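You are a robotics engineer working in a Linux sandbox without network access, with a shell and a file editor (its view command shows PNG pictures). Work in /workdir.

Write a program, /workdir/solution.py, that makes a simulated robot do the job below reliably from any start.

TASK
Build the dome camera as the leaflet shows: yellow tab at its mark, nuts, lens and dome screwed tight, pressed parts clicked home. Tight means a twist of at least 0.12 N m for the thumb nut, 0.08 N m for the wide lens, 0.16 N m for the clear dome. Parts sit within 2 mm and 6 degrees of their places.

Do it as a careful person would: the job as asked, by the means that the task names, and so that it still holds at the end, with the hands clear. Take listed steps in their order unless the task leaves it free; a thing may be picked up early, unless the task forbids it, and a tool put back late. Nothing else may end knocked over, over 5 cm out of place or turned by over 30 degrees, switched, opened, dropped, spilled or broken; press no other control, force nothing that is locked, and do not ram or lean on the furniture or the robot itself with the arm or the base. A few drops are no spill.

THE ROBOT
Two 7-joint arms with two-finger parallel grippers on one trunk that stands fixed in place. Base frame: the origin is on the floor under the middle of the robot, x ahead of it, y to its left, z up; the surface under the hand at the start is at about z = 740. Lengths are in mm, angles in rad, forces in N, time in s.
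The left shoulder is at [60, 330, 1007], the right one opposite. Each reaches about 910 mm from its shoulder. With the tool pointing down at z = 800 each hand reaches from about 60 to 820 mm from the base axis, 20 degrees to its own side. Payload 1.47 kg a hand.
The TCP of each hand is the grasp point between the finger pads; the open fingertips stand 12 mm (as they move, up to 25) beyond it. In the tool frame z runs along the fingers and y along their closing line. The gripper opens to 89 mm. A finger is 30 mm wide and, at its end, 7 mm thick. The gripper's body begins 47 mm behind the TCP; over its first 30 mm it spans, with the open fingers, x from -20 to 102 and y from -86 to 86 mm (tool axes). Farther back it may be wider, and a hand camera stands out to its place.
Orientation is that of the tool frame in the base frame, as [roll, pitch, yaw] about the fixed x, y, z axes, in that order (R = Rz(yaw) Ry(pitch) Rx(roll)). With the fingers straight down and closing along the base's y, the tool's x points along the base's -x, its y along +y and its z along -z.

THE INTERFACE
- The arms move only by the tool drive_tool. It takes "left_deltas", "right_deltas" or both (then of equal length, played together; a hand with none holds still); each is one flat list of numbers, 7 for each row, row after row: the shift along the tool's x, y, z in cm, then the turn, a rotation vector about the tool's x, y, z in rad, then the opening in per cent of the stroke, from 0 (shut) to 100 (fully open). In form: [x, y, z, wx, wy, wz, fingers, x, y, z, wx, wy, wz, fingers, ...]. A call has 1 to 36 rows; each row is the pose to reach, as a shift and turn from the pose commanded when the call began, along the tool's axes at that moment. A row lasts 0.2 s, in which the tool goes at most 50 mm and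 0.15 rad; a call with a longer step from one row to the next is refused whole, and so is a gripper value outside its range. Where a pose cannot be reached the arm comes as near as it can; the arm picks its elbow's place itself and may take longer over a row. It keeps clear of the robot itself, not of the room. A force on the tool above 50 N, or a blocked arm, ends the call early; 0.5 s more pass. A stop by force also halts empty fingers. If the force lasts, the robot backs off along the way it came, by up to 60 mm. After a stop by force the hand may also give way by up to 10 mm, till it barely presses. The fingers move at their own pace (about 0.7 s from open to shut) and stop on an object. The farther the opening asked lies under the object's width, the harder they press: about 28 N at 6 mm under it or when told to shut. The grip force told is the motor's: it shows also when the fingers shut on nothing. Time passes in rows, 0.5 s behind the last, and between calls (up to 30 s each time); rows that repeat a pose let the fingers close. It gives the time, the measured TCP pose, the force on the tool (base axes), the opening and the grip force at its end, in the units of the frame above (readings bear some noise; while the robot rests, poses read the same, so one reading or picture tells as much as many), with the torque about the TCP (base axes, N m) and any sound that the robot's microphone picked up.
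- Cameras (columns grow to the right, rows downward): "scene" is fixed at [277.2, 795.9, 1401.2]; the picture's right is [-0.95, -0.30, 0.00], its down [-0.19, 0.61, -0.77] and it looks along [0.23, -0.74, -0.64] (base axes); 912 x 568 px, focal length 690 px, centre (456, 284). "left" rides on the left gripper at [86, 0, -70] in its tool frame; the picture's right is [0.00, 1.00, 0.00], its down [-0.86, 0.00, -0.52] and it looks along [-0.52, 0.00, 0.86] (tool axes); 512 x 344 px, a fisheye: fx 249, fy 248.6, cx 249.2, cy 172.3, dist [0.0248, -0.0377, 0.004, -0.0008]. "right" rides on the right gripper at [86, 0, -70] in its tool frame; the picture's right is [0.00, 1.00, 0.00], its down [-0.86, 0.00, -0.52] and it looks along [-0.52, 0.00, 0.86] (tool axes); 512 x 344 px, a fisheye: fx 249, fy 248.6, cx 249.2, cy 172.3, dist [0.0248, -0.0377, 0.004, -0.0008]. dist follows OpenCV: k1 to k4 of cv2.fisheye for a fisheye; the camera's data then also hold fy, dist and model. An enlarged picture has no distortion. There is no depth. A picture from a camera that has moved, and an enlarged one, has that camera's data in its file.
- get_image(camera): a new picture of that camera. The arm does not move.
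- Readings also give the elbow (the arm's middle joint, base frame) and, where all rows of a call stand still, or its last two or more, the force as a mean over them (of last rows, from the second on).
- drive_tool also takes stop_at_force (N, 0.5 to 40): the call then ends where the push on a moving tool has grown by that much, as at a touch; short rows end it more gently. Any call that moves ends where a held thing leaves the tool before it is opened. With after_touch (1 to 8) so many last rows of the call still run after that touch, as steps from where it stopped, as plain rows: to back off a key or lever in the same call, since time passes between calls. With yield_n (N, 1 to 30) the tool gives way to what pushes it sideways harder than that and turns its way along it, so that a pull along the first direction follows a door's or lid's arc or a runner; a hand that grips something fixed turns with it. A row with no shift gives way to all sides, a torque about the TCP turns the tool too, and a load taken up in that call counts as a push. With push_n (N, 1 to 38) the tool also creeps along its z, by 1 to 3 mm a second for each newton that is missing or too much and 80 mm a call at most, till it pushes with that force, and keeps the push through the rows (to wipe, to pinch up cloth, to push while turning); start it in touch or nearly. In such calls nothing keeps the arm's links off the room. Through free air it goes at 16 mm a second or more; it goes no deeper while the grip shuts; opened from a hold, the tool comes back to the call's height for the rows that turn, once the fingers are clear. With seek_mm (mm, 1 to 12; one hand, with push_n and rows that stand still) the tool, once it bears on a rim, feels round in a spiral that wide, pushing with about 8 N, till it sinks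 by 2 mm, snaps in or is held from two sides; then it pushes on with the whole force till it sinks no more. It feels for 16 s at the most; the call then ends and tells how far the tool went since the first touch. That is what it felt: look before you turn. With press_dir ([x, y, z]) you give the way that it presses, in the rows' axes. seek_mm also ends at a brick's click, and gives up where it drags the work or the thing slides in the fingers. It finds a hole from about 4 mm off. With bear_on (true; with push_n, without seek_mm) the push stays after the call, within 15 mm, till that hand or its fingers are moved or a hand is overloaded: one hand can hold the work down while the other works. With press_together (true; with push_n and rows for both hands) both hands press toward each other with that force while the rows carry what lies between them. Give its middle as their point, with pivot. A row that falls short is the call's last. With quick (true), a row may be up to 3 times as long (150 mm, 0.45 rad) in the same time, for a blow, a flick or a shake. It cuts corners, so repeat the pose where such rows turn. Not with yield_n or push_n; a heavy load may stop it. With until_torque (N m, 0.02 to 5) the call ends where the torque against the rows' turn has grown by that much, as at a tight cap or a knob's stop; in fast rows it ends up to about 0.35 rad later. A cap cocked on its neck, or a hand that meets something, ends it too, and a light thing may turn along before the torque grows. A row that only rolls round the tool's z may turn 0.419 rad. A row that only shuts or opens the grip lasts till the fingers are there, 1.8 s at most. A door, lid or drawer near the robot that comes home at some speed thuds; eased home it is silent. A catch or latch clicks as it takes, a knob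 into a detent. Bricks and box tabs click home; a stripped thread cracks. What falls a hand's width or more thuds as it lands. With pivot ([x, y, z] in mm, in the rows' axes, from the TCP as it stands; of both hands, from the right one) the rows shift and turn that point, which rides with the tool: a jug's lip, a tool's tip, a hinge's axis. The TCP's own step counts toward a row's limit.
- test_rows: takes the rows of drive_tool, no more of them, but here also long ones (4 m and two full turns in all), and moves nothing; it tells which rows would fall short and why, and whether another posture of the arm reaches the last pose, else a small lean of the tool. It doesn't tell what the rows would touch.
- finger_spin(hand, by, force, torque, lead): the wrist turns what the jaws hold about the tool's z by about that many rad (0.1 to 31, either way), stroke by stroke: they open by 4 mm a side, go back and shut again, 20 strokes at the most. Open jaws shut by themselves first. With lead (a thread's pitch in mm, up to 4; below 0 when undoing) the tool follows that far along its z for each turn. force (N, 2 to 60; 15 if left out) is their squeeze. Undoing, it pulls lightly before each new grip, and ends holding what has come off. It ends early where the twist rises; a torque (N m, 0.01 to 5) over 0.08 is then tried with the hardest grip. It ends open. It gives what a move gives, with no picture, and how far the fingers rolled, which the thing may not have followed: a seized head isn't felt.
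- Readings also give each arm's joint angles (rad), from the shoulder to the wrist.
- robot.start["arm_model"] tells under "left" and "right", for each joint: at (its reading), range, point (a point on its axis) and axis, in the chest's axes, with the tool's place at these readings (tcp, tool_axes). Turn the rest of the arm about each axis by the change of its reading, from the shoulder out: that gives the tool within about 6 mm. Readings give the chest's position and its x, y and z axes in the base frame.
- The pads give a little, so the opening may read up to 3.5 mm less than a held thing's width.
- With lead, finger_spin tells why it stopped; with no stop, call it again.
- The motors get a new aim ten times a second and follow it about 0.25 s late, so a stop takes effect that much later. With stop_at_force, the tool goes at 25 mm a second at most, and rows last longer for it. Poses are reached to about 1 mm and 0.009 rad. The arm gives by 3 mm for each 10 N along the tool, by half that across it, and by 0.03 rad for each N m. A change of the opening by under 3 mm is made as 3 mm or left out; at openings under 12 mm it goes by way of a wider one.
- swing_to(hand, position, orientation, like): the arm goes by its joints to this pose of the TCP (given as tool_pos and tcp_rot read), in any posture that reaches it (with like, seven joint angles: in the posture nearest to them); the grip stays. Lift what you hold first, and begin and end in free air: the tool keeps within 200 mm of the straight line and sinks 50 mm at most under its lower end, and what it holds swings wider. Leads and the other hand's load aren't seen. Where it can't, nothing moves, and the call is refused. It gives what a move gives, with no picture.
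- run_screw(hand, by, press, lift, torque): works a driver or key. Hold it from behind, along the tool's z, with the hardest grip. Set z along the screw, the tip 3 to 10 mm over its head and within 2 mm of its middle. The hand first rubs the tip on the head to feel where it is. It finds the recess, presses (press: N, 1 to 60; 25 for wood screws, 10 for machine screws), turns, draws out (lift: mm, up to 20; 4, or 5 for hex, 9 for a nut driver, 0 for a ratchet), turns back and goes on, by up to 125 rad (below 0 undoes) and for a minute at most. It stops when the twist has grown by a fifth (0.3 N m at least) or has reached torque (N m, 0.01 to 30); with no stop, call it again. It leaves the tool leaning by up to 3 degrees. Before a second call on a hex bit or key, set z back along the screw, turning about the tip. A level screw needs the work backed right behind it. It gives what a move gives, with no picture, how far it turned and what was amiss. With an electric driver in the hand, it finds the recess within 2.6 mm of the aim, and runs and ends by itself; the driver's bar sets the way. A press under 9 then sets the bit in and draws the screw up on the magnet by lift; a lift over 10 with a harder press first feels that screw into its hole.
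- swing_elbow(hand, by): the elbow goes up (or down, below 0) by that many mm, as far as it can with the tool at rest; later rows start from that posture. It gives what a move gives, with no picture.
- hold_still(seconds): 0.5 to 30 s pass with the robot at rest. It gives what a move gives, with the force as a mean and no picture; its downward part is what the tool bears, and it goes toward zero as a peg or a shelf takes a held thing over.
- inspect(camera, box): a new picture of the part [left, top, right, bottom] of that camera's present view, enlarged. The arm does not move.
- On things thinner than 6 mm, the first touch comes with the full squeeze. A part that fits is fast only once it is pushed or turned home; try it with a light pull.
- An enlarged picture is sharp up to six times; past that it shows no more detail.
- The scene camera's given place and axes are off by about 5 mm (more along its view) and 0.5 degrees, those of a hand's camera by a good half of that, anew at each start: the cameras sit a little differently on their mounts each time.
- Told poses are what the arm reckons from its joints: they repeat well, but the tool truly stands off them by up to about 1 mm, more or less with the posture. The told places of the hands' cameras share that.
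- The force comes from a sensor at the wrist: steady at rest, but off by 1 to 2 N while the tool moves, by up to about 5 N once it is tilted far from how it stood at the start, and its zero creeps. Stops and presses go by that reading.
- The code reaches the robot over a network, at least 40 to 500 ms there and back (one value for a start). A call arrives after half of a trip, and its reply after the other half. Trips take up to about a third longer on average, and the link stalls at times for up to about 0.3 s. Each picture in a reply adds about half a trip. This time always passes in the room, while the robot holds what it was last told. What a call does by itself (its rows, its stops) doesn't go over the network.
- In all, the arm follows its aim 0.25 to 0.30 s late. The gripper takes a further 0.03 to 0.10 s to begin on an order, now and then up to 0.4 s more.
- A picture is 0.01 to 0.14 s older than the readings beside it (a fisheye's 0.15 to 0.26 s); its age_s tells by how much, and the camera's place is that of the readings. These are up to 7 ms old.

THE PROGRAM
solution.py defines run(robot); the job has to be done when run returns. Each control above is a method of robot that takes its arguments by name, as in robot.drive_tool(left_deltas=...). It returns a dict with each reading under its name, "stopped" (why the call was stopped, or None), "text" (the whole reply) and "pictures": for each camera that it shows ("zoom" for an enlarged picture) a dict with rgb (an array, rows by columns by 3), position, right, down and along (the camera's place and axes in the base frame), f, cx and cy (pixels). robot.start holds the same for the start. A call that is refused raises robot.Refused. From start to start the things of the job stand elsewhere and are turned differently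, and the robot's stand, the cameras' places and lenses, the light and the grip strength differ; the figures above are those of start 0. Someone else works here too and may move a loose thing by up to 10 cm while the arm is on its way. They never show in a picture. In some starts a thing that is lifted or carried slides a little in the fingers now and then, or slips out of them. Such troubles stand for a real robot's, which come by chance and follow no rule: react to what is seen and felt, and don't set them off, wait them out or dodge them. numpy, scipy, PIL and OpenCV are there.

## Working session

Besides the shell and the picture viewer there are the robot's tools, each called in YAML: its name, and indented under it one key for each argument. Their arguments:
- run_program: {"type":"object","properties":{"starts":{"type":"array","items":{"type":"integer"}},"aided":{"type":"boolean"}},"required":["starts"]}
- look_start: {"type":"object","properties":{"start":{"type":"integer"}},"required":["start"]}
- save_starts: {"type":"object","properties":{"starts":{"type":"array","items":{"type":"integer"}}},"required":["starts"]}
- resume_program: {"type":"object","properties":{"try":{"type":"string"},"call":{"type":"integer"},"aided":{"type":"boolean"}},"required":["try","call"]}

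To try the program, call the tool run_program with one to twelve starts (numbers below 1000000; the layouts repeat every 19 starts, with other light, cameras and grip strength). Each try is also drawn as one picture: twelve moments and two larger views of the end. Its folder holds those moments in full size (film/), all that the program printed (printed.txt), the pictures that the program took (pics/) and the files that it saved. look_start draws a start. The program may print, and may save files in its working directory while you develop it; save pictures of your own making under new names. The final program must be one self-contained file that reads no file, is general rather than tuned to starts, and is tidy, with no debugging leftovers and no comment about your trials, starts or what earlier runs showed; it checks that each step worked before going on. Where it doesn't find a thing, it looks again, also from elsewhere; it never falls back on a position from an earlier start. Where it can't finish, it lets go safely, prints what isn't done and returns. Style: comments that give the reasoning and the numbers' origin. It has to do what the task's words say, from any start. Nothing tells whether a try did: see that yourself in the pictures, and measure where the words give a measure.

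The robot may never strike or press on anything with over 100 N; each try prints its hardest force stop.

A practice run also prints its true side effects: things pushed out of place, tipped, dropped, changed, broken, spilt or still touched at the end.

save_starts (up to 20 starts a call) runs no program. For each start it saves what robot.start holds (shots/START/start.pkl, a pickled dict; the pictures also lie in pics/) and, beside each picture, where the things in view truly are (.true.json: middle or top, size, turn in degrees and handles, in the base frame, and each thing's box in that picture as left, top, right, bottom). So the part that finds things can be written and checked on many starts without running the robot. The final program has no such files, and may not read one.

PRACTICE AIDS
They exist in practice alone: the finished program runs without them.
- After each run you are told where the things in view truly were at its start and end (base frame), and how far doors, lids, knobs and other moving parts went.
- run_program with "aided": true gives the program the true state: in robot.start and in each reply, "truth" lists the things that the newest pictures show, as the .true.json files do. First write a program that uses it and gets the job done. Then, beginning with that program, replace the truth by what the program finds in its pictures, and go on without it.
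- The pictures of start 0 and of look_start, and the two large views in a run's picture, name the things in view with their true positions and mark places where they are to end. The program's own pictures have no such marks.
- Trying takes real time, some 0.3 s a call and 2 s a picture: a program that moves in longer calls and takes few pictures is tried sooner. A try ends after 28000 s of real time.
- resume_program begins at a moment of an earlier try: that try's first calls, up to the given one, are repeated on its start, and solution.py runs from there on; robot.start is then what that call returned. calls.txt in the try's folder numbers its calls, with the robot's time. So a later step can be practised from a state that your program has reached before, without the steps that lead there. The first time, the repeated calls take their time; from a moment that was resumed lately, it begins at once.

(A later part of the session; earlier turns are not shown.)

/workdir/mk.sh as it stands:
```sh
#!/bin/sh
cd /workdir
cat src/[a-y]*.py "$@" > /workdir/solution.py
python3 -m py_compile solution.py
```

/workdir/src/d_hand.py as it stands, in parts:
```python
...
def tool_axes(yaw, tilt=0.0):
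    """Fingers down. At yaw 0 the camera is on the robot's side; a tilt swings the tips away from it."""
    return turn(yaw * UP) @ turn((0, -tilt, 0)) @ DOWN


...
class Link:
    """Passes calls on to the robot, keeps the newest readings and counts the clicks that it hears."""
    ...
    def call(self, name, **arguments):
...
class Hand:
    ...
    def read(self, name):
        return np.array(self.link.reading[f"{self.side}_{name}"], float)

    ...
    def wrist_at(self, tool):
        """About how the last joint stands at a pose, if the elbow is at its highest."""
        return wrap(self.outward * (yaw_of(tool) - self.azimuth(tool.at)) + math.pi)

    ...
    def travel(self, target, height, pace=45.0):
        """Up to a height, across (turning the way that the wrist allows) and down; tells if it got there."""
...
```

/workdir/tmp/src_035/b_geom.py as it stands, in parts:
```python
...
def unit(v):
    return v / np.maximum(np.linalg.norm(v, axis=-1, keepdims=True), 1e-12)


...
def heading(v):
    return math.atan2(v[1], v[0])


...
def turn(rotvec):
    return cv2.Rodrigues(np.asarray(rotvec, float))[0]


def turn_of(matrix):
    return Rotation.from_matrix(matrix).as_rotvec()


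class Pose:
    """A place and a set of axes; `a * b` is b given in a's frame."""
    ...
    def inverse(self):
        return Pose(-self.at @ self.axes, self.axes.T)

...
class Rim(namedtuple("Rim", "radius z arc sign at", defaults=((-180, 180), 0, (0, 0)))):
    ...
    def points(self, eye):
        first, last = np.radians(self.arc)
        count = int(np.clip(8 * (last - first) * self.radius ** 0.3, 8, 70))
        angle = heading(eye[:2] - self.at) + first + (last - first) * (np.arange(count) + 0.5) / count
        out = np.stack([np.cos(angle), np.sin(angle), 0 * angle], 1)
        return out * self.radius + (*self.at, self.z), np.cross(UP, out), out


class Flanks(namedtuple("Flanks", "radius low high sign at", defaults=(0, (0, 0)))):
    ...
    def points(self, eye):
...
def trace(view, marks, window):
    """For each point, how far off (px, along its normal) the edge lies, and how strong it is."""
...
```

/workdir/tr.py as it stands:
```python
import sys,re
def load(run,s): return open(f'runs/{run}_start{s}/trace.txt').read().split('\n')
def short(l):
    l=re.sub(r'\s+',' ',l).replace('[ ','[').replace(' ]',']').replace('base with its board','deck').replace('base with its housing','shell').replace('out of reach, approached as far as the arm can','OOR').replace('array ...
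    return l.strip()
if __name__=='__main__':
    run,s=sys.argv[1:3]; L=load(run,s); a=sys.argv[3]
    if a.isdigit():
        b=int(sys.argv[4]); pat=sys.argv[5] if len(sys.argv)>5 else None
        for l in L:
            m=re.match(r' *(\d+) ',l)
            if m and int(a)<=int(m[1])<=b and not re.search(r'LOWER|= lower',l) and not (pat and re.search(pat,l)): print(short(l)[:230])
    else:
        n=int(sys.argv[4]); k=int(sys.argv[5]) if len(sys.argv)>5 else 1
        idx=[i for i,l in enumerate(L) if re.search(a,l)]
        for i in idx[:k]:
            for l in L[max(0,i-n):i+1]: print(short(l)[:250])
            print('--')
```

```bash
cd /workdir; cp -r src tmp/src_036; cat > e17.py <<'E'

class Arm:
    def __init__(self, start, side):
        model = start["arm_model"][side]
        chest = np.array(start["chest position"], float)
        self.zero, self.axes = np.array(model["at"]), unit(np.array(model["axis"]))
        self.points, self.limits = np.array(model["point"]) + chest, np.array(model["range"]).T
        self.home = Pose(np.array(model["tcp"]) + chest, Rotation.from_matrix(np.array(model["tool_axes"]).T).as_matrix())
        self.outward = 1 if side == "left" else -1
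    def tool(self, joints):
        pose = Pose()
        for point, axis, change in zip(self.points, self.axes, joints - self.zero):
            spin = turn(change * axis)
            pose = pose * Pose(point - spin @ point, spin)
        return pose * self.home
    def posture(self, tool, wrist):
        def misses(q):
            m = tool.inverse() * self.tool(q)
            return np.r_[m.at, 300 * turn_of(m.axes), 2 * q[2], 0.5 * q[4]]
        az = heading(tool.at - self.points[0])
        guess = np.array([-self.outward * az, 0.2, 0, 1.3, 0, 1.1, wrist])
        fit = least_squares(misses, guess)
        return fit.x, np.linalg.norm(fit.fun[:6])

def run(robot):
    np.set_printoptions(precision=2, suppress=True, linewidth=200)
    link=Link(robot); H={s:Hand(link,s) for s in ('left','right')}; A={s:Arm(robot.start,s) for s in H}
    print(robot.start['arm_model']['left']['tool_axes'], H['left'].pose.axes)
    def swing(s,tool,like=None,show=False):
        h,a=H[s],A[s]
        q,miss=a.posture(tool,h.wrist_at(tool))
        if like is not None: q=like(q)
        q0=h.read('joint angles'); t0=link.reading['clock']; p0=h.pose
        path=np.array([a.tool(q0+(q-q0)*u).at for u in np.linspace(0,1,21)])
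        dev=np.linalg.norm(path-np.linspace(path[0],path[-1],21),axis=1).max(); sink=min(path[0,2],path[-1,2])-path[:,2].min()
        try: r=link.call('swing_to',hand=s,position=[float(v) for v in tool.at],orientation=[float(v) for v in Rotation.from_matrix(tool.axes).as_euler('xyz')],like=[float(v) for v in q])
        except Trouble as e: print(s,'REFUSED',tool.at,e,'dq',q-q0,'dev %.0f sink %.0f'%(dev,sink)); return
        m=tool.inverse()*h.pose
        print(s[0],tool.at,'t %.1f'%(r['clock']-t0),'maxdq %.2f way %.0f'%(abs(q-q0).max(),np.linalg.norm(tool.at-p0.at)),'dq',q-q0,'off',h.read('joint angles')-q,'err',h.pose.at-tool.at,'%.3f'%np.linalg.norm(turn_of(m.axes)),'fk %.1f miss %.1f dev %.0f sink %.0f'%(np.linalg.norm(a.tool(h.read('joint angles')).at-h.pose.at),miss,dev,sink),r['stopped'] or '')
        if show: print(r['text'])
    T=lambda x,y,z,yaw,tilt=0:Pose((x,y,z),tool_axes(yaw,tilt))
    swing('left',T(380,380,980,2),show=True)
    swing('right',T(500,-300,900,-1))
    swing('right',T(505,-300,900,-1))
    swing('right',T(505,-300,900,-4))
    swing('right',T(505,-300,900,-0.3))
    swing('right',T(505,-300,900,-5.6))
    swing('right',T(340,-420,850,-3))
    swing('right',T(560,0,850,-3))
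    swing('right',T(560,-400,850,-3))
    swing('right',T(560,-300,880,-math.pi,-0.96))
    swing('right',T(560,-300,880,-math.pi,0.4))
    swing('right',T(460,-300,880,-math.pi/2,0.78))
    swing('right',T(440,-300,950,-2))
    swing('right',T(440,-300,950,-2),lambda q:q+np.array([1,0,-1,0,0,0,0]))
    swing('right',T(440,-300,950,-2),lambda q:q*[1,-1,1,1,1,1,1]+np.array([2.8,0,-2.8,0,0,0,0]))
    swing('right',T(560,-100,950,-2),lambda q:q*[1,-1,1,1,1,1,1]+np.array([2.3,0,-2.6,0,0,0,0]))
    swing('right',T(560,-100,950,-2))
    swing('right',T(380,-380,980,-2))
    swing('right',T(420,300,980,-2))
    swing('left',T(560,-100,880,2))
    # how drive_tool treats the posture
    h=H['right']
    swing('left',T(380,380,980,2))
    swing('right',T(340,-420,850,-3))
    for t in (T(560,0,850,-3),T(340,-200,850,-3),T(600,-400,850,-3),T(340,-420,850,-3)):
        t0=link.reading['clock']; h.travel(t,850); print('drive',t.at,'t %.1f'%(link.reading['clock']-t0),h.read('joint angles')-A['right'].posture(t,h.wrist_at(t))[0])
E
./mk.sh e17.py
```

```text
(no output)
```

run_program:
  starts: [0]
  aided: true

```text
start 0: the program ran to its end; ended at 75 s after 26 calls; force stops 0; side effects: none; picture: runs/037_start0/film.png
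truly, at the start (base frame, mm): camera base middle [524.0, 42.0, 752.0], turned 129.0 degrees; spacer sleeve middle [506.0, 176.0, 745.0], turned 43.0 degrees; spacer sleeve middle [659.0, 41.0, 745.0], turned -25.0 degrees; spacer sleeve middle [386.0, 10.0, 745.0], turned 13.0 degrees; round board middle [598.0, 287.0, 763.0], turned -118.0 degrees; drying capsule middle [526.0, 372.0, 755.0], turned -29.0 degrees; light seal middle [414.0, -163.0, 753.0], turned 93.0 degrees; dome liner middle [622.0, -170.0, 760.0], turned 62.0 degrees; thumb nut middle [561.0, 207.0, 754.0], turned -130.0 degrees; thumb nut middle [485.0, 292.0, 754.0], turned -104.0 degrees; thumb nut middle [512.0, 319.0, 754.0], turned 47.0 degrees; microphone middle [512.0, 436.0, 755.0], turned 136.0 degrees; radio card middle [477.0, 399.0, 751.0], turned 153.0 degrees; night module middle [720.0, 67.0, 750.0], turned -51.0 degrees; infrared ring middle [511.0, -159.0, 755.0], turned 153.0 degrees; wide lens middle [408.0, -251.0, 754.0], turned -1.0 degrees
truly, at the end (base frame, mm): camera base middle [524.0, 42.0, 752.0], turned 129.0 degrees; spacer sleeve middle [506.0, 176.0, 745.0], turned 43.0 degrees; spacer sleeve middle [659.0, 41.0, 745.0], turned -25.0 degrees; spacer sleeve middle [386.0, 10.0, 745.0], turned 13.0 degrees; round board middle [598.0, 287.0, 763.0], turned -118.0 degrees; drying capsule middle [526.0, 372.0, 755.0], turned -29.0 degrees; light seal middle [414.0, -163.0, 753.0], turned 93.0 degrees; dome liner middle [622.0, -170.0, 760.0], turned 62.0 degrees; thumb nut middle [561.0, 207.0, 754.0], turned -130.0 degrees; thumb nut middle [485.0, 292.0, 754.0], turned -104.0 degrees; thumb nut middle [512.0, 319.0, 754.0], turned 47.0 degrees; microphone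 middle [512.0, 436.0, 755.0], turned 136.0 degrees; radio card middle [477.0, 399.0, 751.0], turned 153.0 degrees; night module middle [720.0, 67.0, 750.0], turned -51.0 degrees; infrared ring middle [511.0, -159.0, 755.0], turned 153.0 degrees; wide lens middle [408.0, -251.0, 754.0], turned -1.0 degrees
-0.] err [ 0.4 -0.5 -0.2] 0.003 fk 0.7 miss 0.0 dev 90 sink 66 
r [ 460. -300.  880.] t 1.7 maxdq 0.76 way 100 dq [ 0.39 -0.38 -0.    0.68 -0.76 -0.21 -0.76] off [-0.02 -0.    0.02  0.   -0.    0.    0.  ] err [ 0.2 -0.4  0.1] 0.003 fk 0.3 miss 0.0 dev 12 sink 5 
r [ 440. -300.  950.] t 1.6 maxdq 0.74 way 73 dq [-0.35 -0.42 -0.01  0.14  0.74 -0.22 -0.35] off [ 0.01 -0.   -0.01  0.   -0.   -0.01  0.  ] err [ 0.2 -0.1  0.1] 0.004 fk 0.4 miss 0.0 dev 18 sink 0 
r [ 440. -300.  950.] t 2.0 maxdq 0.99 way 0 dq [ 0.99  0.   -0.99 -0.    0.    0.01 -0.  ] off [-0.19 -0.1   0.26 -0.01 -0.29  0.04  0.24] err [ 0.2  0.  -0.2] 0.002 fk 0.2 miss 0.0 dev 10 sink 0 
r [ 440. -300.  950.] t 3.0 maxdq 2.06 way 0 dq [ 1.99  0.66 -2.06  0.01  0.29 -0.04 -0.24] off [-0.14  0.03  0.1  -0.01  0.15  0.01 -0.12] err [ 0.7 -0.1  0.3] 0.002 fk 0.3 miss 0.0 dev 106 sink 98 
r [ 560. -100.  950.] t 2.4 maxdq 0.64 way 233 dq [-0.01 -0.59  0.09 -0.64 -0.15  0.07  0.47] off [ 0.09 -0.13  0.35 -0.01 -0.35  0.05  0.23] err [-0.1 -0.2 -0.1] 0.004 fk 0.3 miss 0.0 dev 10 sink 0 
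r [ 560. -100.  950.] t 4.4 maxdq 2.39 way 0 dq [-2.39  0.7   2.25  0.01  0.35 -0.05 -0.23] off [-0.01 -0.    0.01 -0.   -0.    0.    0.  ] err [-0.7  0.3  0.9] 0.002 fk 0.9 miss 0.0 dev 173 sink 0 
r [ 380. -380.  980.] t 2.5 maxdq 0.79 way 334 dq [-0.58 -0.79 -0.01  0.75  0.    0.04 -0.59] off [ 0.02  0.   -0.02 -0.   -0.01  0.    0.01] err [0.4 0.5 0.4] 0.004 fk 0.5 miss 0.0 dev 45 sink 0 
right REFUSED [420. 300. 980.] a move was refused: it found no way there; nothing moved dq [ 1.18  1.58  0.02 -2.08  0.01  0.44  1.2 ] dev 194 sink 0
l [ 560. -100.  880.] t 3.3 maxdq 1.26 way 523 dq [ 0.84  1.26  0.02 -1.26  0.01  0.    0.86] off [-0.01 -0.    0.02  0.   -0.02 -0.    0.01] err [0.3 0.9 1. ] 0.006 fk 0.7 miss 0.0 dev 109 sink 0 
l [380. 380. 980.] t 3.0 maxdq 1.26 way 521 dq [-0.85 -1.25 -0.02  1.26  0.02 -0.   -0.87] off [ 0.02  0.   -0.01 -0.   -0.01  0.    0.01] err [ 0.9 -0.3  0.3] 0.003 fk 0.4 miss 0.0 dev 108 sink 0 
r [ 340. -420.  850.] t 1.8 maxdq 0.83 way 142 dq [-0.18  0.09  0.02  0.34  0.01 -0.43  0.83] off [ 0.01  0.   -0.01 -0.   -0.    0.    0.  ] err [0.8 0.6 0.2] 0.002 fk 0.5 miss 0.0 dev 9 sink 0 
drive [560.   0. 850.] t 3.7 [-0.31  0.04  0.39 -0.01 -0.26  0.02  0.16]
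drive [ 340. -200.  850.] t 2.8 [-0.33 -0.02  0.35 -0.    0.2   0.01 -0.15]
drive [ 600. -400.  850.] t 3.0 [-0.07 -0.    0.08  0.   -0.04 -0.    0.03]
drive [ 340. -420.  850.] t 2.7 [-0.02 -0.    0.02  0.    0.02 -0.01 -0.01]
```

```bash
cd /workdir; head -34 runs/037_start0/printed.txt | cut -c1-260
```

```text
[[-1.0, -0.0002, -0.001], [-0.0002, 1.0, -0.0014], [0.001, -0.0014, -1.0]] [[-1. -0.  0.]
 [-0.  1. -0.]
 [-0. -0. -1.]]
l [380. 380. 980.] t 2.4 maxdq 1.34 way 149 dq [-1.07  0.14  0.51  0.29  0.3  -0.37  1.34] off [ 0.02 -0.   -0.02  0.   -0.01  0.    0.01] err [-0.5  0.1 -0.3] 0.006 fk 0.5 miss 0.0 dev 16 sink 0 
clock: 2.4
left_tool_pos: [379.5, 380.1, 979.7]
left_tcp_rot: [3.14, -0.004, -1.138]
left_ft_force: [-0.1, 0.1, 0.2]
left_torque: [-0.01, -0.02, 0.0]
left_finger_gap: 88.7
left_gripper_force: 0.0
left_joint angles: [-0.133, -0.513, -0.023, 2.482, -0.007, 1.173, -1.286]
left_elbow: [-37.0, 318.1, 1287.8]
right_tool_pos: [446.6, -122.8, 1048.7]
right_tcp_rot: [-3.142, 0.002, -3.142]
right_ft_force: [-0.1, -0.1, -0.1]
right_torque: [0.02, -0.01, 0.0]
right_finger_gap: 88.7
right_gripper_force: 0.0
right_joint angles: [0.749, -0.143, -0.237, 1.958, -0.037, 1.323, -2.62]
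right_elbow: [75.2, -332.9, 1303.8]
chest position: [-0.0, -0.0, 1007.0]
chest axes: [[1.0, 0.0, 0.0], [0.0, 1.0, 0.0], [0.0, 0.0, 1.0]]
r [ 500. -300.  900.] t 1.8 maxdq 0.68 way 237 dq [-0.68  0.13  0.24  0.3   0.04 -0.43  0.55] off [ 0.14  0.   -0.14 -0.    0.   -0.   -0.  ] err [-0.2 -0.2 -0.2] 0.004 fk 0.5 miss 0.0 dev 18 sink 0 
r [ 505. -300.  900.] t 1.0 maxdq 0.14 way 5 dq [-0.14  0.01  0.14 -0.02 -0.    0.    0.  ] off [ 0.13 -0.   -0.14  0.    0.   -0.   -0.01] err [-0.3  0.  -0.1] 0.005 fk 0.4 miss 0.0 dev 0 sink 0 
r [ 505. -300.  900.] t 4.1 maxdq 3.01 way 0 dq [-0.13  0.    0.14 -0.   -0.    0.    3.01] off [ 0.12 -0.   -0.12  0.    0.   -0.   -0.  ] err [-0.2 -0.1 -0.1] 0.001 fk 0.6 miss 0.0 dev 0 sink 0 
r [ 505. -300.  900.] t 5.0 maxdq 3.70 way 0 dq [-0.12  0.    0.12 -0.   -0.    0.   -3.7 ] off [ 0.09  0.   -0.09  0.    0.   -0.   -0.  ] err [-0.2  0.  -0.1] 0.003 fk 0.8 miss 0.0 dev 0 sink 0 
r [ 505. -300.  900.] t 6.8 maxdq 5.30 way 0 dq [-0.09 -0.    0.09 -0.   -0.    0.    5.3 ] off [ 0.07  0.   -0.07 -0.    0.   -0.    0.01] err [ 0.2  0.4 -0.3] 0.003 fk 0.7 miss 0.0 dev 0 sink 0 
r [ 340. -420.  850.] t 4.1 maxdq 2.98 way 210 dq [-0.45 -0.42  0.07  0.58 -0.   -0.15 -2.98] off [ 0.02 -0.   -0.02 -0.   -0.01 -0.    0.01] err [0.  0.1 0.1] 0.007 fk 0.2 miss 0.0 dev 16 sink 0 
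r [560.   0. 850.] t 3.0 maxdq 1.18 way 474 dq [ 0.87  0.97  0.02 -1.18  0.01  0.22  0.88] off [-0.01 -0.    0.01  0.01 -0.   -0.01  0.  ] err [ 0.2 -0.8  0.2] 0.003 fk 0.2 miss 0.0 dev 92 sink 0 
r [ 560. -400.  850.] t 1.6 maxdq 0.72 way 399 dq [-0.72 -0.28 -0.01  0.43  0.   -0.14 -0.72] off [-0.   -0.   -0.    0.    0.01 -0.   -0.01] err [-0.5 -2.1  0.4] 0.005 fk 0.4 miss 0.0 dev 41 sink 0 
r [ 560. -300.  880.] t 3.4 maxdq 1.58 way 106 dq [ 0.27 -0.04  0.    0.66  0.14 -1.58  0.26] off [-0.01 -0.    0.01 -0.   -0.01  0.    0.  ] err [ 0.   0.  -0.4] 0.006 fk 0.4 miss 0.0 dev 50 sink 20 
r [ 560. -300.  880.] t 3.4 maxdq 2.23 way 0 dq [-0.07  0.29 -0.   -1.16 -0.12  2.23  0.08] off [ 0.  0. -0. -0.  0.  0. -0.] err [ 0.4 -0.5 -0.2] 0.003 fk 0.7 miss 0.0 dev 90 sink 66 
r [ 460. -300.  880.] t 1.7 maxdq 0.76 way 100 dq [ 0.39 -0.38 -0.    0.68 -0.76 -0.21 -0.76] off [-0.02 -0.    0.02  0.   -0.    0.    0.  ] err [ 0.2 -0.4  0.1] 0.003 fk 0.3 miss 0.0 dev 12 sink 5 
```

```bash
cd /workdir; python3 tr.py 036 40 "TROUBLE find_work" 22 1 | cut -c1-190; python3 tr.py 036 45 "TROUBLE find_work" 14 1 | cut -c1-190
```

```text
189 368.3 . L 9 [553.3 44.1 788.8] y2.80 l0.01 w0.77 s0.59 g15.2/28 [-0.1 1.4 0.4] until=0.06
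190 370.9 . L 9 [541.4 55.7 788.9] y-1.29 l0.00 w2.81 s0.44 g21.2/0 [-0.1 -0.3 0.1]
191 374.6 . L 9 [551.4 44.6 788.7] y2.79 l0.00 w0.77 s0.59 g15.2/28 [-0.4 -0.7 0.4] until=0.06
192 377.2 . L 9 [542.2 56.8 788.5] y-1.29 l0.01 w2.81 s0.44 g21.2/0 [-0.6 -0.1 -0.3]
193 380.1 . L 9 [551.3 44.1 788.] y2.80 l0.01 w0.78 s0.59 g15.2/28 [-0.4 2.1 1.1] until=0.06
194 382.9 . L 9 [541.6 55.5 789.2] y-1.29 l0.00 w2.81 s0.44 g21.2/0 [-0.5 -0.4 0.2]
195 385.8 . L 9 [551.7 45.2 788.8] y2.80 l0.00 w0.77 s0.59 g14.5/28 [-0.8 0.8 0.8] until=0.06
196 388.6 . L 9 [540.7 56.3 788.7] y-1.29 l0.00 w2.81 s0.45 g20.5/0 [-0.3 -0.4 0.1]
197 392.0 . L 9 [552.9 44.7 788.3] y2.79 l0.00 w0.77 s0.59 g14.7/28 [-1.7 0. -0.1] until=0.06
198 394.9 . L 9 [542. 56.6 789.3] y-1.29 l0.00 w2.82 s0.45 g20.7/0 [-0.4 -0.5 0.2]
199 398.1 . L 9 [552. 44.3 789.] y2.80 l0.01 w0.77 s0.59 g15.2/28 [0.9 1.3 1.8] until=0.06
200 401.0 . L 9 [540.8 55.8 788.6] y-1.29 l0.00 w2.81 s0.44 g21.2/0 [-0.3 -0.4 0.1]
201 403.8 . L 9 [552.2 44.9 788.6] y2.80 l0.01 w0.77 s0.59 g15.2/28 [-1.9 -0.2 0.2] until=0.06
202 406.7 . L 9 [541.8 56.5 788.8] y-1.29 l0.01 w2.82 s0.45 g21.2/0 [-0.3 -0.4 0.]
203 409.9 . L 9 [552.1 44.7 788.4] y2.79 l0.01 w0.77 s0.59 g15.2/28 [-0.3 0.9 0.3] until=0.06
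204 409.9 FIT deck view 204 [514.74 23.53 738.94] yaw -50.5 lean 0.001 sup 0.57 n 249 moved [-1.79 1.6 -1.12] -3.7 true-fit [0.26 0.47 1.06] yaw 0.5
205 413.4 . L 9 [541.6 55.7 787.4] y-1.35 l0.01 w2.76 s0.45 g21.2/0 [-0.2 -0.4 0.]
206 416.6 . L 9 [550.7 44.5 787.] y2.73 l0.01 w0.72 s0.61 g14.5/28 [-0.5 1.1 0.7] until=0.06
207 416.6 FIT deck view 207 [515.77 23.47 739.49] yaw -50.1 lean 0.001 sup 0.59 n 250 moved [1.04 -0.06 0.55] 0.4 true-fit [-1.77 0.53 0.51] yaw 0.1
208 420.1 . L 9 [543.2 55.9 788.4] y-1.34 l0.00 w2.77 s0.46 g20.5/0 [-0.3 0.2 0.2]
209 423.0 . L 9 [552.4 44.3 788.] y2.74 l0.01 w0.72 s0.59 g14.7/28 [-0.3 0.7 0.6] until=0.06
210 423.0 FIT deck view 210 [517.47 23.64 739.56] yaw -48.3 lean 0.000 sup 0.38 n 252 moved [1.7 0.17 0.07] 1.8 true-fit [-2.47 0.36 0.44] yaw -3.7
210 423.0 TROUBLE find_work the deck is not where it was
--
204 341.4 . L 9 [545.3 37.5 789.1] y-1.31 l0.00 w2.85 s0.48 g20.3/0 [0.3 -0.5 0.3]
205 344.8 . L 9 [554.9 27.6 788.7] y2.78 l0.01 w0.78 s0.59 g14.5/28 [-1.4 -1. 0.8] until=0.06
206 347.4 . L 9 [545. 39.1 788.9] y-1.31 l0.01 w2.86 s0.48 g20.9/0 [0.4 -0.4 0.1]
207 350.0 . L 9 [556.7 27. 788.3] y2.77 l0.01 w0.77 s0.59 g15.1/28 [-2.1 1.3 3.] until=0.06
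208 352.5 . L 9 [546.2 38.5 788.6] y-1.31 l0.00 w2.86 s0.48 g21.2/0 [0.3 -0.5 0.2]
209 355.5 . L 9 [554.5 26.4 788.2] y2.78 l0.00 w0.79 s0.60 g15.1/28 [1.7 0.8 0.9] until=0.06
210 358.1 . L 9 [545.9 38.5 788.6] y-1.31 l0.00 w2.85 s0.48 g21.2/0 [0.2 -0.3 0.1]
211 361.0 . L 9 [555.4 26.6 788.4] y2.77 l0.01 w0.78 s0.60 g15.1/28 [0.3 1.4 0.4] until=0.06
212 363.6 . L 9 [545.1 38.5 788.4] y-1.31 l0.00 w2.86 s0.49 g21.2/0 [0.1 -0.4 0.2]
213 366.6 . L 9 [555.2 27. 788.1] y2.77 l0.01 w0.78 s0.60 g14.5/28 [-1. 0.7 0.9] until=0.06
214 366.6 FIT deck view 214 [518.24 6.34 739.56] yaw -52.6 lean 0.000 sup 0.49 n 251 moved [-1.58 1.52 -0.44] -4.7 true-fit [-1.24 -0.34 0.44] yaw 1.6
215 369.3 . L 9 [546.7 38.5 789.] y-1.39 l0.00 w2.78 s0.49 g20.3/0 [0.1 -0.4 0.1]
216 371.9 . L 9 [556.4 24.6 788.8] y2.70 l0.00 w0.71 s0.60 g14.8/28 [-0.4 1. 0.8] until=0.06
217 371.9 FIT deck view 217 [519.89 5.91 739.46] yaw -49.6 lean 0.000 sup 0.32 n 255 moved [1.65 -0.43 -0.1] 3.0 true-fit [-1.89 0.09 0.54] yaw -3.4
217 371.9 TROUBLE find_work the deck is not where it was
--
```

```bash
cd /workdir; cat tw.py; python3 tw.py 036 nut | cut -c1-330 | head -70
```

```text
import sys,re,glob
run=sys.argv[1]; pat=sys.argv[2] if len(sys.argv)>2 else ''
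for d in sorted(glob.glob(f'runs/{run}_start*')):
    L=open(d+'/trace.txt').read().split('\n'); cur=None
    for l in L:
        if 'TIGHTEN' in l: cur=[d[-2:],l.split()[0],' '.join(l.split()[3:6])[:22]]; z=None; opened=False
        elif cur is not None:
            m=re.search(r' g([\d.]+)/(\d+)',l)
            if m and (' . '+cur[2][0].upper()) in l: opened=int(m[2])<3
            m=re.search(r'twist (-?[\d.]+)',l)
            if m:
                if opened: z=float(m[1]); cur.append('|')
                else: cur.append('%d'%round(1000*(float(m[1])-z)))
            if '= tighten' in l or 'TROUBLE' in l:
                if re.search(pat,cur[2]): print(' '.join(cur),'T' if 'TROUBLE' in l else '')
                cur=None
39 195 left thumb nut@[ | -27 9 | -17 -9 | 20 7 19 | -8 21 24 | 9 44 38 | 31 39 39 | 30 9 -6 | 178 
39 322 left thumb nut@[-29.55 | -6 -9 | 12 11 | -8 18 22 | 30 28 34 | 13 11 19 | 36 52 34 | 4 22 23 | 167 
39 443 left thumb nut@[ | -2 6 | -8 -3 | -20 -18 | -8 8 | -11 23 | -6 36 17 | 24 48 219 
40 279 left thumb nut@[ | -16 -26 | 3 -26 | -13 -10 | -18 -1 | 3 -11 | -9 18 | 22 38 33 | 90 78 -12 13 | 195 
40 406 left thumb nut@[-29.55 | -7 0 | -19 -14 | 14 28 | 2 29 16 | 23 28 30 | 40 35 42 | 56 80 29 | 174 
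40 521 left thumb nut@[-29.55 | 112 116 71 32 18 | 114 219 
40 607 left thumb nut@[-29.55 | 90 122 53 43 | 59 154 156 201 
40 717 right thumb nut@[ | 4 4 | 0 6 | 6 -5 | -21 -13 | -23 -28 | -34 -24 | 18 12 15 | 1 7 12 | -19 10 16 | 14 10 14 | -7 -26 5 | -5 -5 18 | -21 -6 5 | 2 11 11 | -12 0 0 | -26 
41 225 left thumb nut@[ | -33 -25 | -1 -3 | 20 13 9 | -11 -15 -2 | 13 2 21 | 35 38 44 | 12 25 12 | 144 180 
41 357 left thumb nut@[-29.55 | -9 -8 | -6 -11 | -8 17 | -22 -15 30 | -4 36 24 | 24 43 37 | 12 35 3 | 244 
41 486 left thumb nut@[ | -3 -1 | -21 -19 | -21 -26 | -18 1 | -15 11 | -6 31 20 | 31 26 160 | 120 107 87 73 54 5 -35 -3 104 233 
42 227 right thumb nut@[ | 1 -8 | -19 -14 | 11 -7 | -2 -28 1 | 10 10 13 | 13 -4 18 | 6 24 38 | 39 38 35 | 44 47 52 | 37 49 44 | 50 54 43 | -18 46 45 | 67 87 60 66 | 24 -14 62 
42 394 left thumb nut@[-29.55 | -5 -13 | -10 9 | 4 8 | -5 17 | -8 24 30 | 26 39 41 | -2 15 52 | 136 136 132 108 69 59 67 28 11 | 125 225 
42 530 left thumb nut@[ | 13 18 | -20 -18 -20 | -11 -9 10 | -9 -2 10 | -20 -5 23 | -5 28 17 | 5 85 51 | 73 191 
43 306 right thumb nut@[ | -17 -12 | -15 -7 | 10 3 | 14 13 26 | 0 18 30 | 38 26 46 | 47 6 47 | 152 135 85 77 58 45 -3 31 | 223 
43 439 left thumb nut@[-29.55 | -21 -18 | -26 30 | 48 43 17 | 5 10 32 | 7 28 29 | 25 51 29 | 5 43 2 | 45 128 172 
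43 567 left thumb nut@[ | -13 -13 | -3 7 | -15 19 | -21 -6 13 | -4 17 6 | -18 32 15 | 35 158 114 58 | 25 26 -5 67 172 
45 278 left thumb nut@[ | -24 7 | -19 -19 | -9 -20 | 23 12 19 | 10 28 20 | -5 22 20 | 19 5 10 | 184 
45 401 left thumb nut@[-29.55 | -27 -28 | -1 13 | -4 22 2 | 0 -12 20 | 41 44 40 | 2 32 51 | 8 -10 19 | 161 
45 527 left thumb nut@[ | -22 -24 | -18 -20 | 15 8 | 7 17 11 | -29 22 11 | 28 30 29 | 42 43 -9 | 157 127 99 87 67 3 37 -14 | 172 
46 228 left thumb nut@[ | 22 -21 10 | 31 7 2 | -16 -7 14 | -4 1 21 | 1 3 32 | 56 56 44 | 41 38 109 | 52 -15 129 200 
46 354 left thumb nut@[-29.55 | 7 15 | 7 2 28 | -29 -24 16 | -3 -7 45 | 2 36 17 | 35 25 39 | 26 155 156 83 76 | 74 64 2 -10 63 177 
46 483 left thumb nut@[ | T
46 559 left thumb nut@[ | T
46 633 left thumb nut@[ | T
```

```bash
cd /workdir; cat lib.py; cat t20.py; cat t21.py; cat t27.py
```

```text
import glob, pickle, json
for _f in sorted(glob.glob('/workdir/src/[a-y]*.py')): exec(compile(open(_f).read(),_f,'exec'))
import tools as T
from tools import show, grid
from PIL import Image
def asview(p): return View(p,Pose(p['position'],T.axes(p)))
def draw(view,items,s=1.0,gamma=0.65):
    im=cv2.resize((255*(view.rgb/255.)**gamma).astype(np.uint8),None,fx=s,fy=s,interpolation=cv2.INTER_CUBIC)
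    cols=[(255,255,0),(0,255,255),(255,0,255),(0,255,0),(255,128,0),(255,255,255)]
    for it in items:
        m=outline(view,*it)
        for u,g in zip((m.pixels+0.5)*s-0.5,m.groups):
            cv2.circle(im,(int(u[0]*16),int(u[1]*16)),12,cols[g%6],-1,cv2.LINE_AA,4)
    return im
def resid(view,shape,pose,w=0.8):
    m=outline(view,shape,pose); sc=view.px_per_mm(pose.at)
    o,s=trace(view,m,w*sc)
    return ' '.join('%5.2f/%.2f'%(np.median(o[k])/sc,1.48*np.median(abs(o[k]-np.median(o[k])))/sc) if (k:=(m.groups==g)&(s>1.5)).sum()>3 else '     -    ' for g in range(len(shape.edges)))
def loadviews(run):
    out=[]
    for d in pickle.load(open(glob.glob('/workdir/runs/%s*/views.pkl'%run)[0],'rb')):
        tool=Pose(*d['tool'])
        v=View(dict(rgb=d['rgb'],f=d['f'],cx=d['c'][0],cy=d['c'][1]),Pose(*d['cam']),finger_boxes(tool,d['gap'],1.0)); v.tool=tool; v.gap=d['gap']; v.clock=d['clock']; v.tag=d.get('tag'); v.side=d['side']; out.append(v)
    return out
def aspic(v):
    A=v.camera.axes; return dict(rgb=v.rgb,f=v.f,cx=v.centre[0],cy=v.centre[1],position=v.camera.at,right=A[:,0],down=A[:,1],along=A[:,2])
np.set_printoptions(precision=2, suppress=True, linewidth=170)
def survey_data():
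    out={}
    for d in sorted(glob.glob('/workdir/runs/033_*')):
        out[int(d.split('start')[1])]=(loadviews(d.split('/')[-1]),pickle.load(open(d+'/truth.pkl','rb')))
    return out
_VC={}
def runviews(run,s):
    if (run,s) not in _VC: _VC[run,s]={(v:=json.loads(l))['n']:v for l in open(f'/workdir/runs/{run}_start{s}/views.jsonl')}
    return _VC[run,s]
def getview(run,s,n):
    d=runviews(run,s)[n]; D=f'/workdir/runs/{run}_start{s}'
    calls=[int(l.split()[0]) for l in open(D+'/calls.txt') if 'inspect' in l]
    p=sorted(glob.glob(D+'/pics/*_zoom.png'),key=lambda f:int(f.split('/')[-1].split('_')[0]))[calls.index(n)][:-4]
    j=json.load(open(p+'.json')); tool=Pose(d['tool'][0],np.array(d['tool'][1]))
    v=View(dict(rgb=np.array(Image.open(p+'.png').convert('RGB')),f=j['f'],cx=j['cx'],cy=j['cy']),Pose(d['cam'][0],np.array(d['cam'][1])),finger_boxes(tool,d['gap'],1.0))
    v.tool=tool; v.gap=d['gap']; v.truth=d['truth']; v.n=n; v.side=d['side']; return v
def truepose(v,name,near=None):
    c=[t for t in v.truth if t['name']==name and 'centre' in t]
    if not c: return None
    t=min(c,key=lambda t:apart(t['centre'],near)) if near is not None else c[0]
    return Pose.upright((*t['centre'][:2],t['foot_top_z'][0]),math.radians(t['yaw']))
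from lib import *
def fits(run,s,name):
    for l in open(f'runs/{run}_start{s}/trace.txt'):
        m=re.search(r'FIT '+name+r' view (\d+) \[(.*?)\] yaw (\S+) lean \S+ sup (\S+) n (\d+)',l)
        if m: yield int(m[1]),Pose.upright([float(x) for x in m[2].split()],math.radians(float(m[3]))),float(m[4]),int(m[5])
if __name__=='__main__':
  acc=[];cells=plane((-18,18),(-50,-24),22,0.05)
  for s,b in ((39,576),(41,542),(42,650),(43,621),(45,587),(46,691)):
    for n,p,sup,c in fits('036',s,'base with its board'):
        if n<b and sup>0.75 and c>280:
            v=getview('036',s,n); pts=p.outer(cells)
            if v.sees(pts[::20,::20],bulk_of(DECK.shape,p)).all():
                im=cv2.remap(v.rgb,v.project(pts).astype(np.float32),None,cv2.INTER_CUBIC).astype(float); acc.append(im)
  print(len(acc)); m=np.mean(acc,0); sd=np.std([a/a.mean() for a in acc],0)
  im=np.clip(255*(m/m.max())**0.7,0,255).astype(np.uint8).transpose(1,0,2).copy()
  Image.fromarray(im).save('tmp/m.png')
  g=m[...,1]-0.5*(m[...,0]+m[...,2])
  a=g[:,int((-35.3+50)/.05)-30:int((-35.3+50)/.05)+30].mean(1); print(np.c_[np.arange(-18,18,.05),a][np.r_[80:180:5,540:640:5]].T)
  a=g[200:520].mean(0); print(np.c_[np.arange(-50,-24,.05),a][np.r_[150:260:5,330:440:5]].T)
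from t20 import *
SL=(0,-35.5)
shape=Shape([*[e for e in DECK.shape.edges if not isinstance(e,Line)],*polygon(rectangle(*SL,13.35,5.95),22),*polygon(rectangle(*SL,11.95,4.7),22,1),
   *[Rim(2.9,27.9,sign=1,at=s) for s in STUDS],*[Rim(7.5,27.55,FAR,at=s) for s in STUDS]],DECK.shape.bulk)
for s,a,b in ((45,587,1000),(41,542,648),(46,691,765),(39,576,635),(42,650,715),(43,621,668)):
    L=[l for l in open(f'runs/036_start{s}/trace.txt') if l[:4].strip().isdigit() and a<=int(l[:4])<=b]
    on=False
    for l in L:
        m=re.search(r'FIT (.*) view (\d+) \[(.*?)\] yaw (\S+)',l)
        if m:
            p=Pose.upright([float(x) for x in m[3].split()],math.radians(float(m[4])))
            if m[1]=='radio card': card=(int(m[2]),p)
            else: deck=(int(m[2]),p)
        if ' INSERT ' in l:
            v=getview('036',s,deck[0]); vc=getview('036',s,card[0]); held=vc.tool.inverse()*card[1]
            v=v.behind(CARD.drums(v.tool*held,1))
            p=slide_onto(v,shape,turn_onto(v,shape,deck[1],0.1),1.5)
            f=settle([(v,shape)],p,(5,5,0.3,1e-3,1e-3,0.05)); on=True; out=[]
            print(s,deck[0],'yaw old %.1f new %.1f true %.0f sup %.2f'%(math.degrees(deck[1].yaw),math.degrees(f.pose.yaw),math.degrees(truepose(v,'round board').yaw),f.support),f.pose.at-deck[1].at,'held',held.at,'camside',np.sign(f.pose.inner(v.eye)[1]+35))
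            vt=v.tool
        if on and 'STOP' in l:
            m=re.search(r'\. [LR] \d+ \[(.*?)\] y(\S+)',l); at=np.array([float(x) for x in m[1].split()])
            t=Pose(at,tool_axes(float(m[2]))); c=f.pose.inverse()*t*held
            out.append('(%.1f %.1f %.0f°%s)'%(c.at[0],c.at[1]+35.5,math.degrees(wrap(2*c.yaw)/2),' IN' if at[2]<792 else ''))
        if '= insert' in l: print('   ',' '.join(out[::2] if 'False' in l else out)); on=False
from t20 import *
def tab(r0,r1,a0,a1,z):
    P=lambda r,a:(r*level(math.radians(a)))[:2]
    return polygon([P(r0,a0),P(r1,a0),P(r1,(a0+a1)/2),P(r1,a1),P(r0,a1),P(r0,(a0+a1)/2)],z)
new=Shape([Rim(12.55, 0, (-50, 50)), Rim(12.47, 7.96, NEAR, 1), Rim(5.36, 19.93, at=(0, 5)),Rim(6.3,19.9,FAR,at=(0,5)),Rim(6.8,19,(125,235),1,(0,-3.7)),
           *[Line((6.8 * s, -3, 18.8), (6.8 * s, 3, 18.8), (s, 0, 0)) for s in (-1, 1)],*tab(12,13.75,186.3,213.6,8.63)],MODULE.shape.bulk)
for s in (39,41,42,43,45,46):
    for n,p,sup,c in fits('036',s,'night module'):
        v=getview('036',s,n); t=truepose(v,'night module'); o=[]
        for d in (-0.12,0.1):
            q=Pose.upright((*p.at[:2],t.at[2]),t.yaw+d); q=slide_onto(v,new,q,2); q=turn_onto(v,new,q,0.3)
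            f=settle([(v,new)],q,(5,5,0.4,1e-3,1e-3,0.1)); o.append('%5.1f %.2f'%(math.degrees(wrap(t.yaw-f.pose.yaw)),f.support))
        print(s,'%4d'%n,int(p.at[2]),'+' if p.inner(v.eye)[1]>0 else '-',*o,'|',re.sub(r'/[\d.]+| {4}','',resid(v,new,Pose.upright(f.pose.at,t.yaw))))
```

```bash
cd /workdir; cat > rd.py <<'E'
import sys,re,glob
run=sys.argv[1]; pat=sys.argv[2] if len(sys.argv)>2 else ''
for d in sorted(glob.glob(f'runs/{run}_start*')):
    cur=None
    for l in open(d+'/trace.txt'):
        if 'RUN_DOWN' in l: cur=[d.split('start')[1],l.split()[0],l.split()[3][0],l.split()[5][:4],l.split()[-1],'']; t0=float(l.split()[1])
        elif cur:
            if 'until=' in l: cur[-1]+='S' if 'STOP' in l else '.'
            if 'FIT' in l: cur[-1]+="'"
            if 'TIGHTEN' in l or 'TROUBLE' in l:
                if re.search(pat,cur[3]): print(*cur,'%.0fs'%(float(l.split()[1])-t0),'T'*('TROUBLE' in l))
                cur=None
E
python3 rd.py 036
```

```text
39 159 l nut@ 5.248 ................'S' 105s 
39 278 l nut@ 5.873 .....S'...........S'S'S' 112s 
39 404 l nut@ 4.537 .............'.'.'.'S' 102s 
40 181 l nut@ 4.057 ...........'.'.' 78s T
40 267 l nut@ 0.665 .'.'.'S' 24s 
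40 368 l nut@ 4.735 ..............'.'.'S' 103s 
40 518 l nut@ -0.092 S' 4s 
40 604 l nut@ -0.273 S' 4s 
40 711 r nut@ -1.136 .'.' 12s 
41 185 l nut@ 4.178 ............'.'.'.'.'S' 94s 
41 310 l nut@ 3.318 .....S'...'.'.'.'.'.'.'.'.'S' 99s 
41 446 l nut@ 5.401 .......S'.......S'.'S' 96s 
42 186 r nut@ 4.242 ..S'.....S'....'.'.'.'S' 112s 
42 353 l nut@ 6.069 ................S'S'S' 118s 
42 489 l nut@ 4.003 ...........'.'.'.'.'.'S' 108s 
42 884 r lens 1.706 ....S...S 56s 
42 1063 r dome 3.357 ........S 60s 
43 260 r nut@ 3.498 ..S'.......'.'.'.'.'.'.'.'S' 117s 
43 400 l nut@ 4.638 .............'.'.'.'S' 100s 
43 526 l nut@ 5.814 ................S'S'S' 109s 
43 877 r lens 1.574 ...S....S 57s 
43 1188 r dome 3.871 ........S 56s 
43 1292 r dome -0.460 S 4s 
45 187 l nut@ 4.650 .............'.' 76s T
45 269 l nut@ 1.142 .'.'S' 16s 
45 360 l nut@ 6.498 ................S'S'S' 98s 
45 486 l nut@ 5.855 ................S'S'S' 97s 
45 1223 r lens 1.069 ........S 52s 
45 1309 l lens -0.302 S 3s 
46 188 l nut@ 4.288 ............'.'.'.'.'S' 94s 
46 316 l nut@ 4.794 ..............'.'.'S' 93s 
46 445 l nut@ 4.774 ..............'.'.'S' 94s 
46 556 l nut@ 0.474 S' 4s 
46 630 l nut@ 0.881 S' 3s 
46 942 r lens 1.593 S.SS.S....S 59s 
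46 1178 r dome 4.046 ....S 28s 
```

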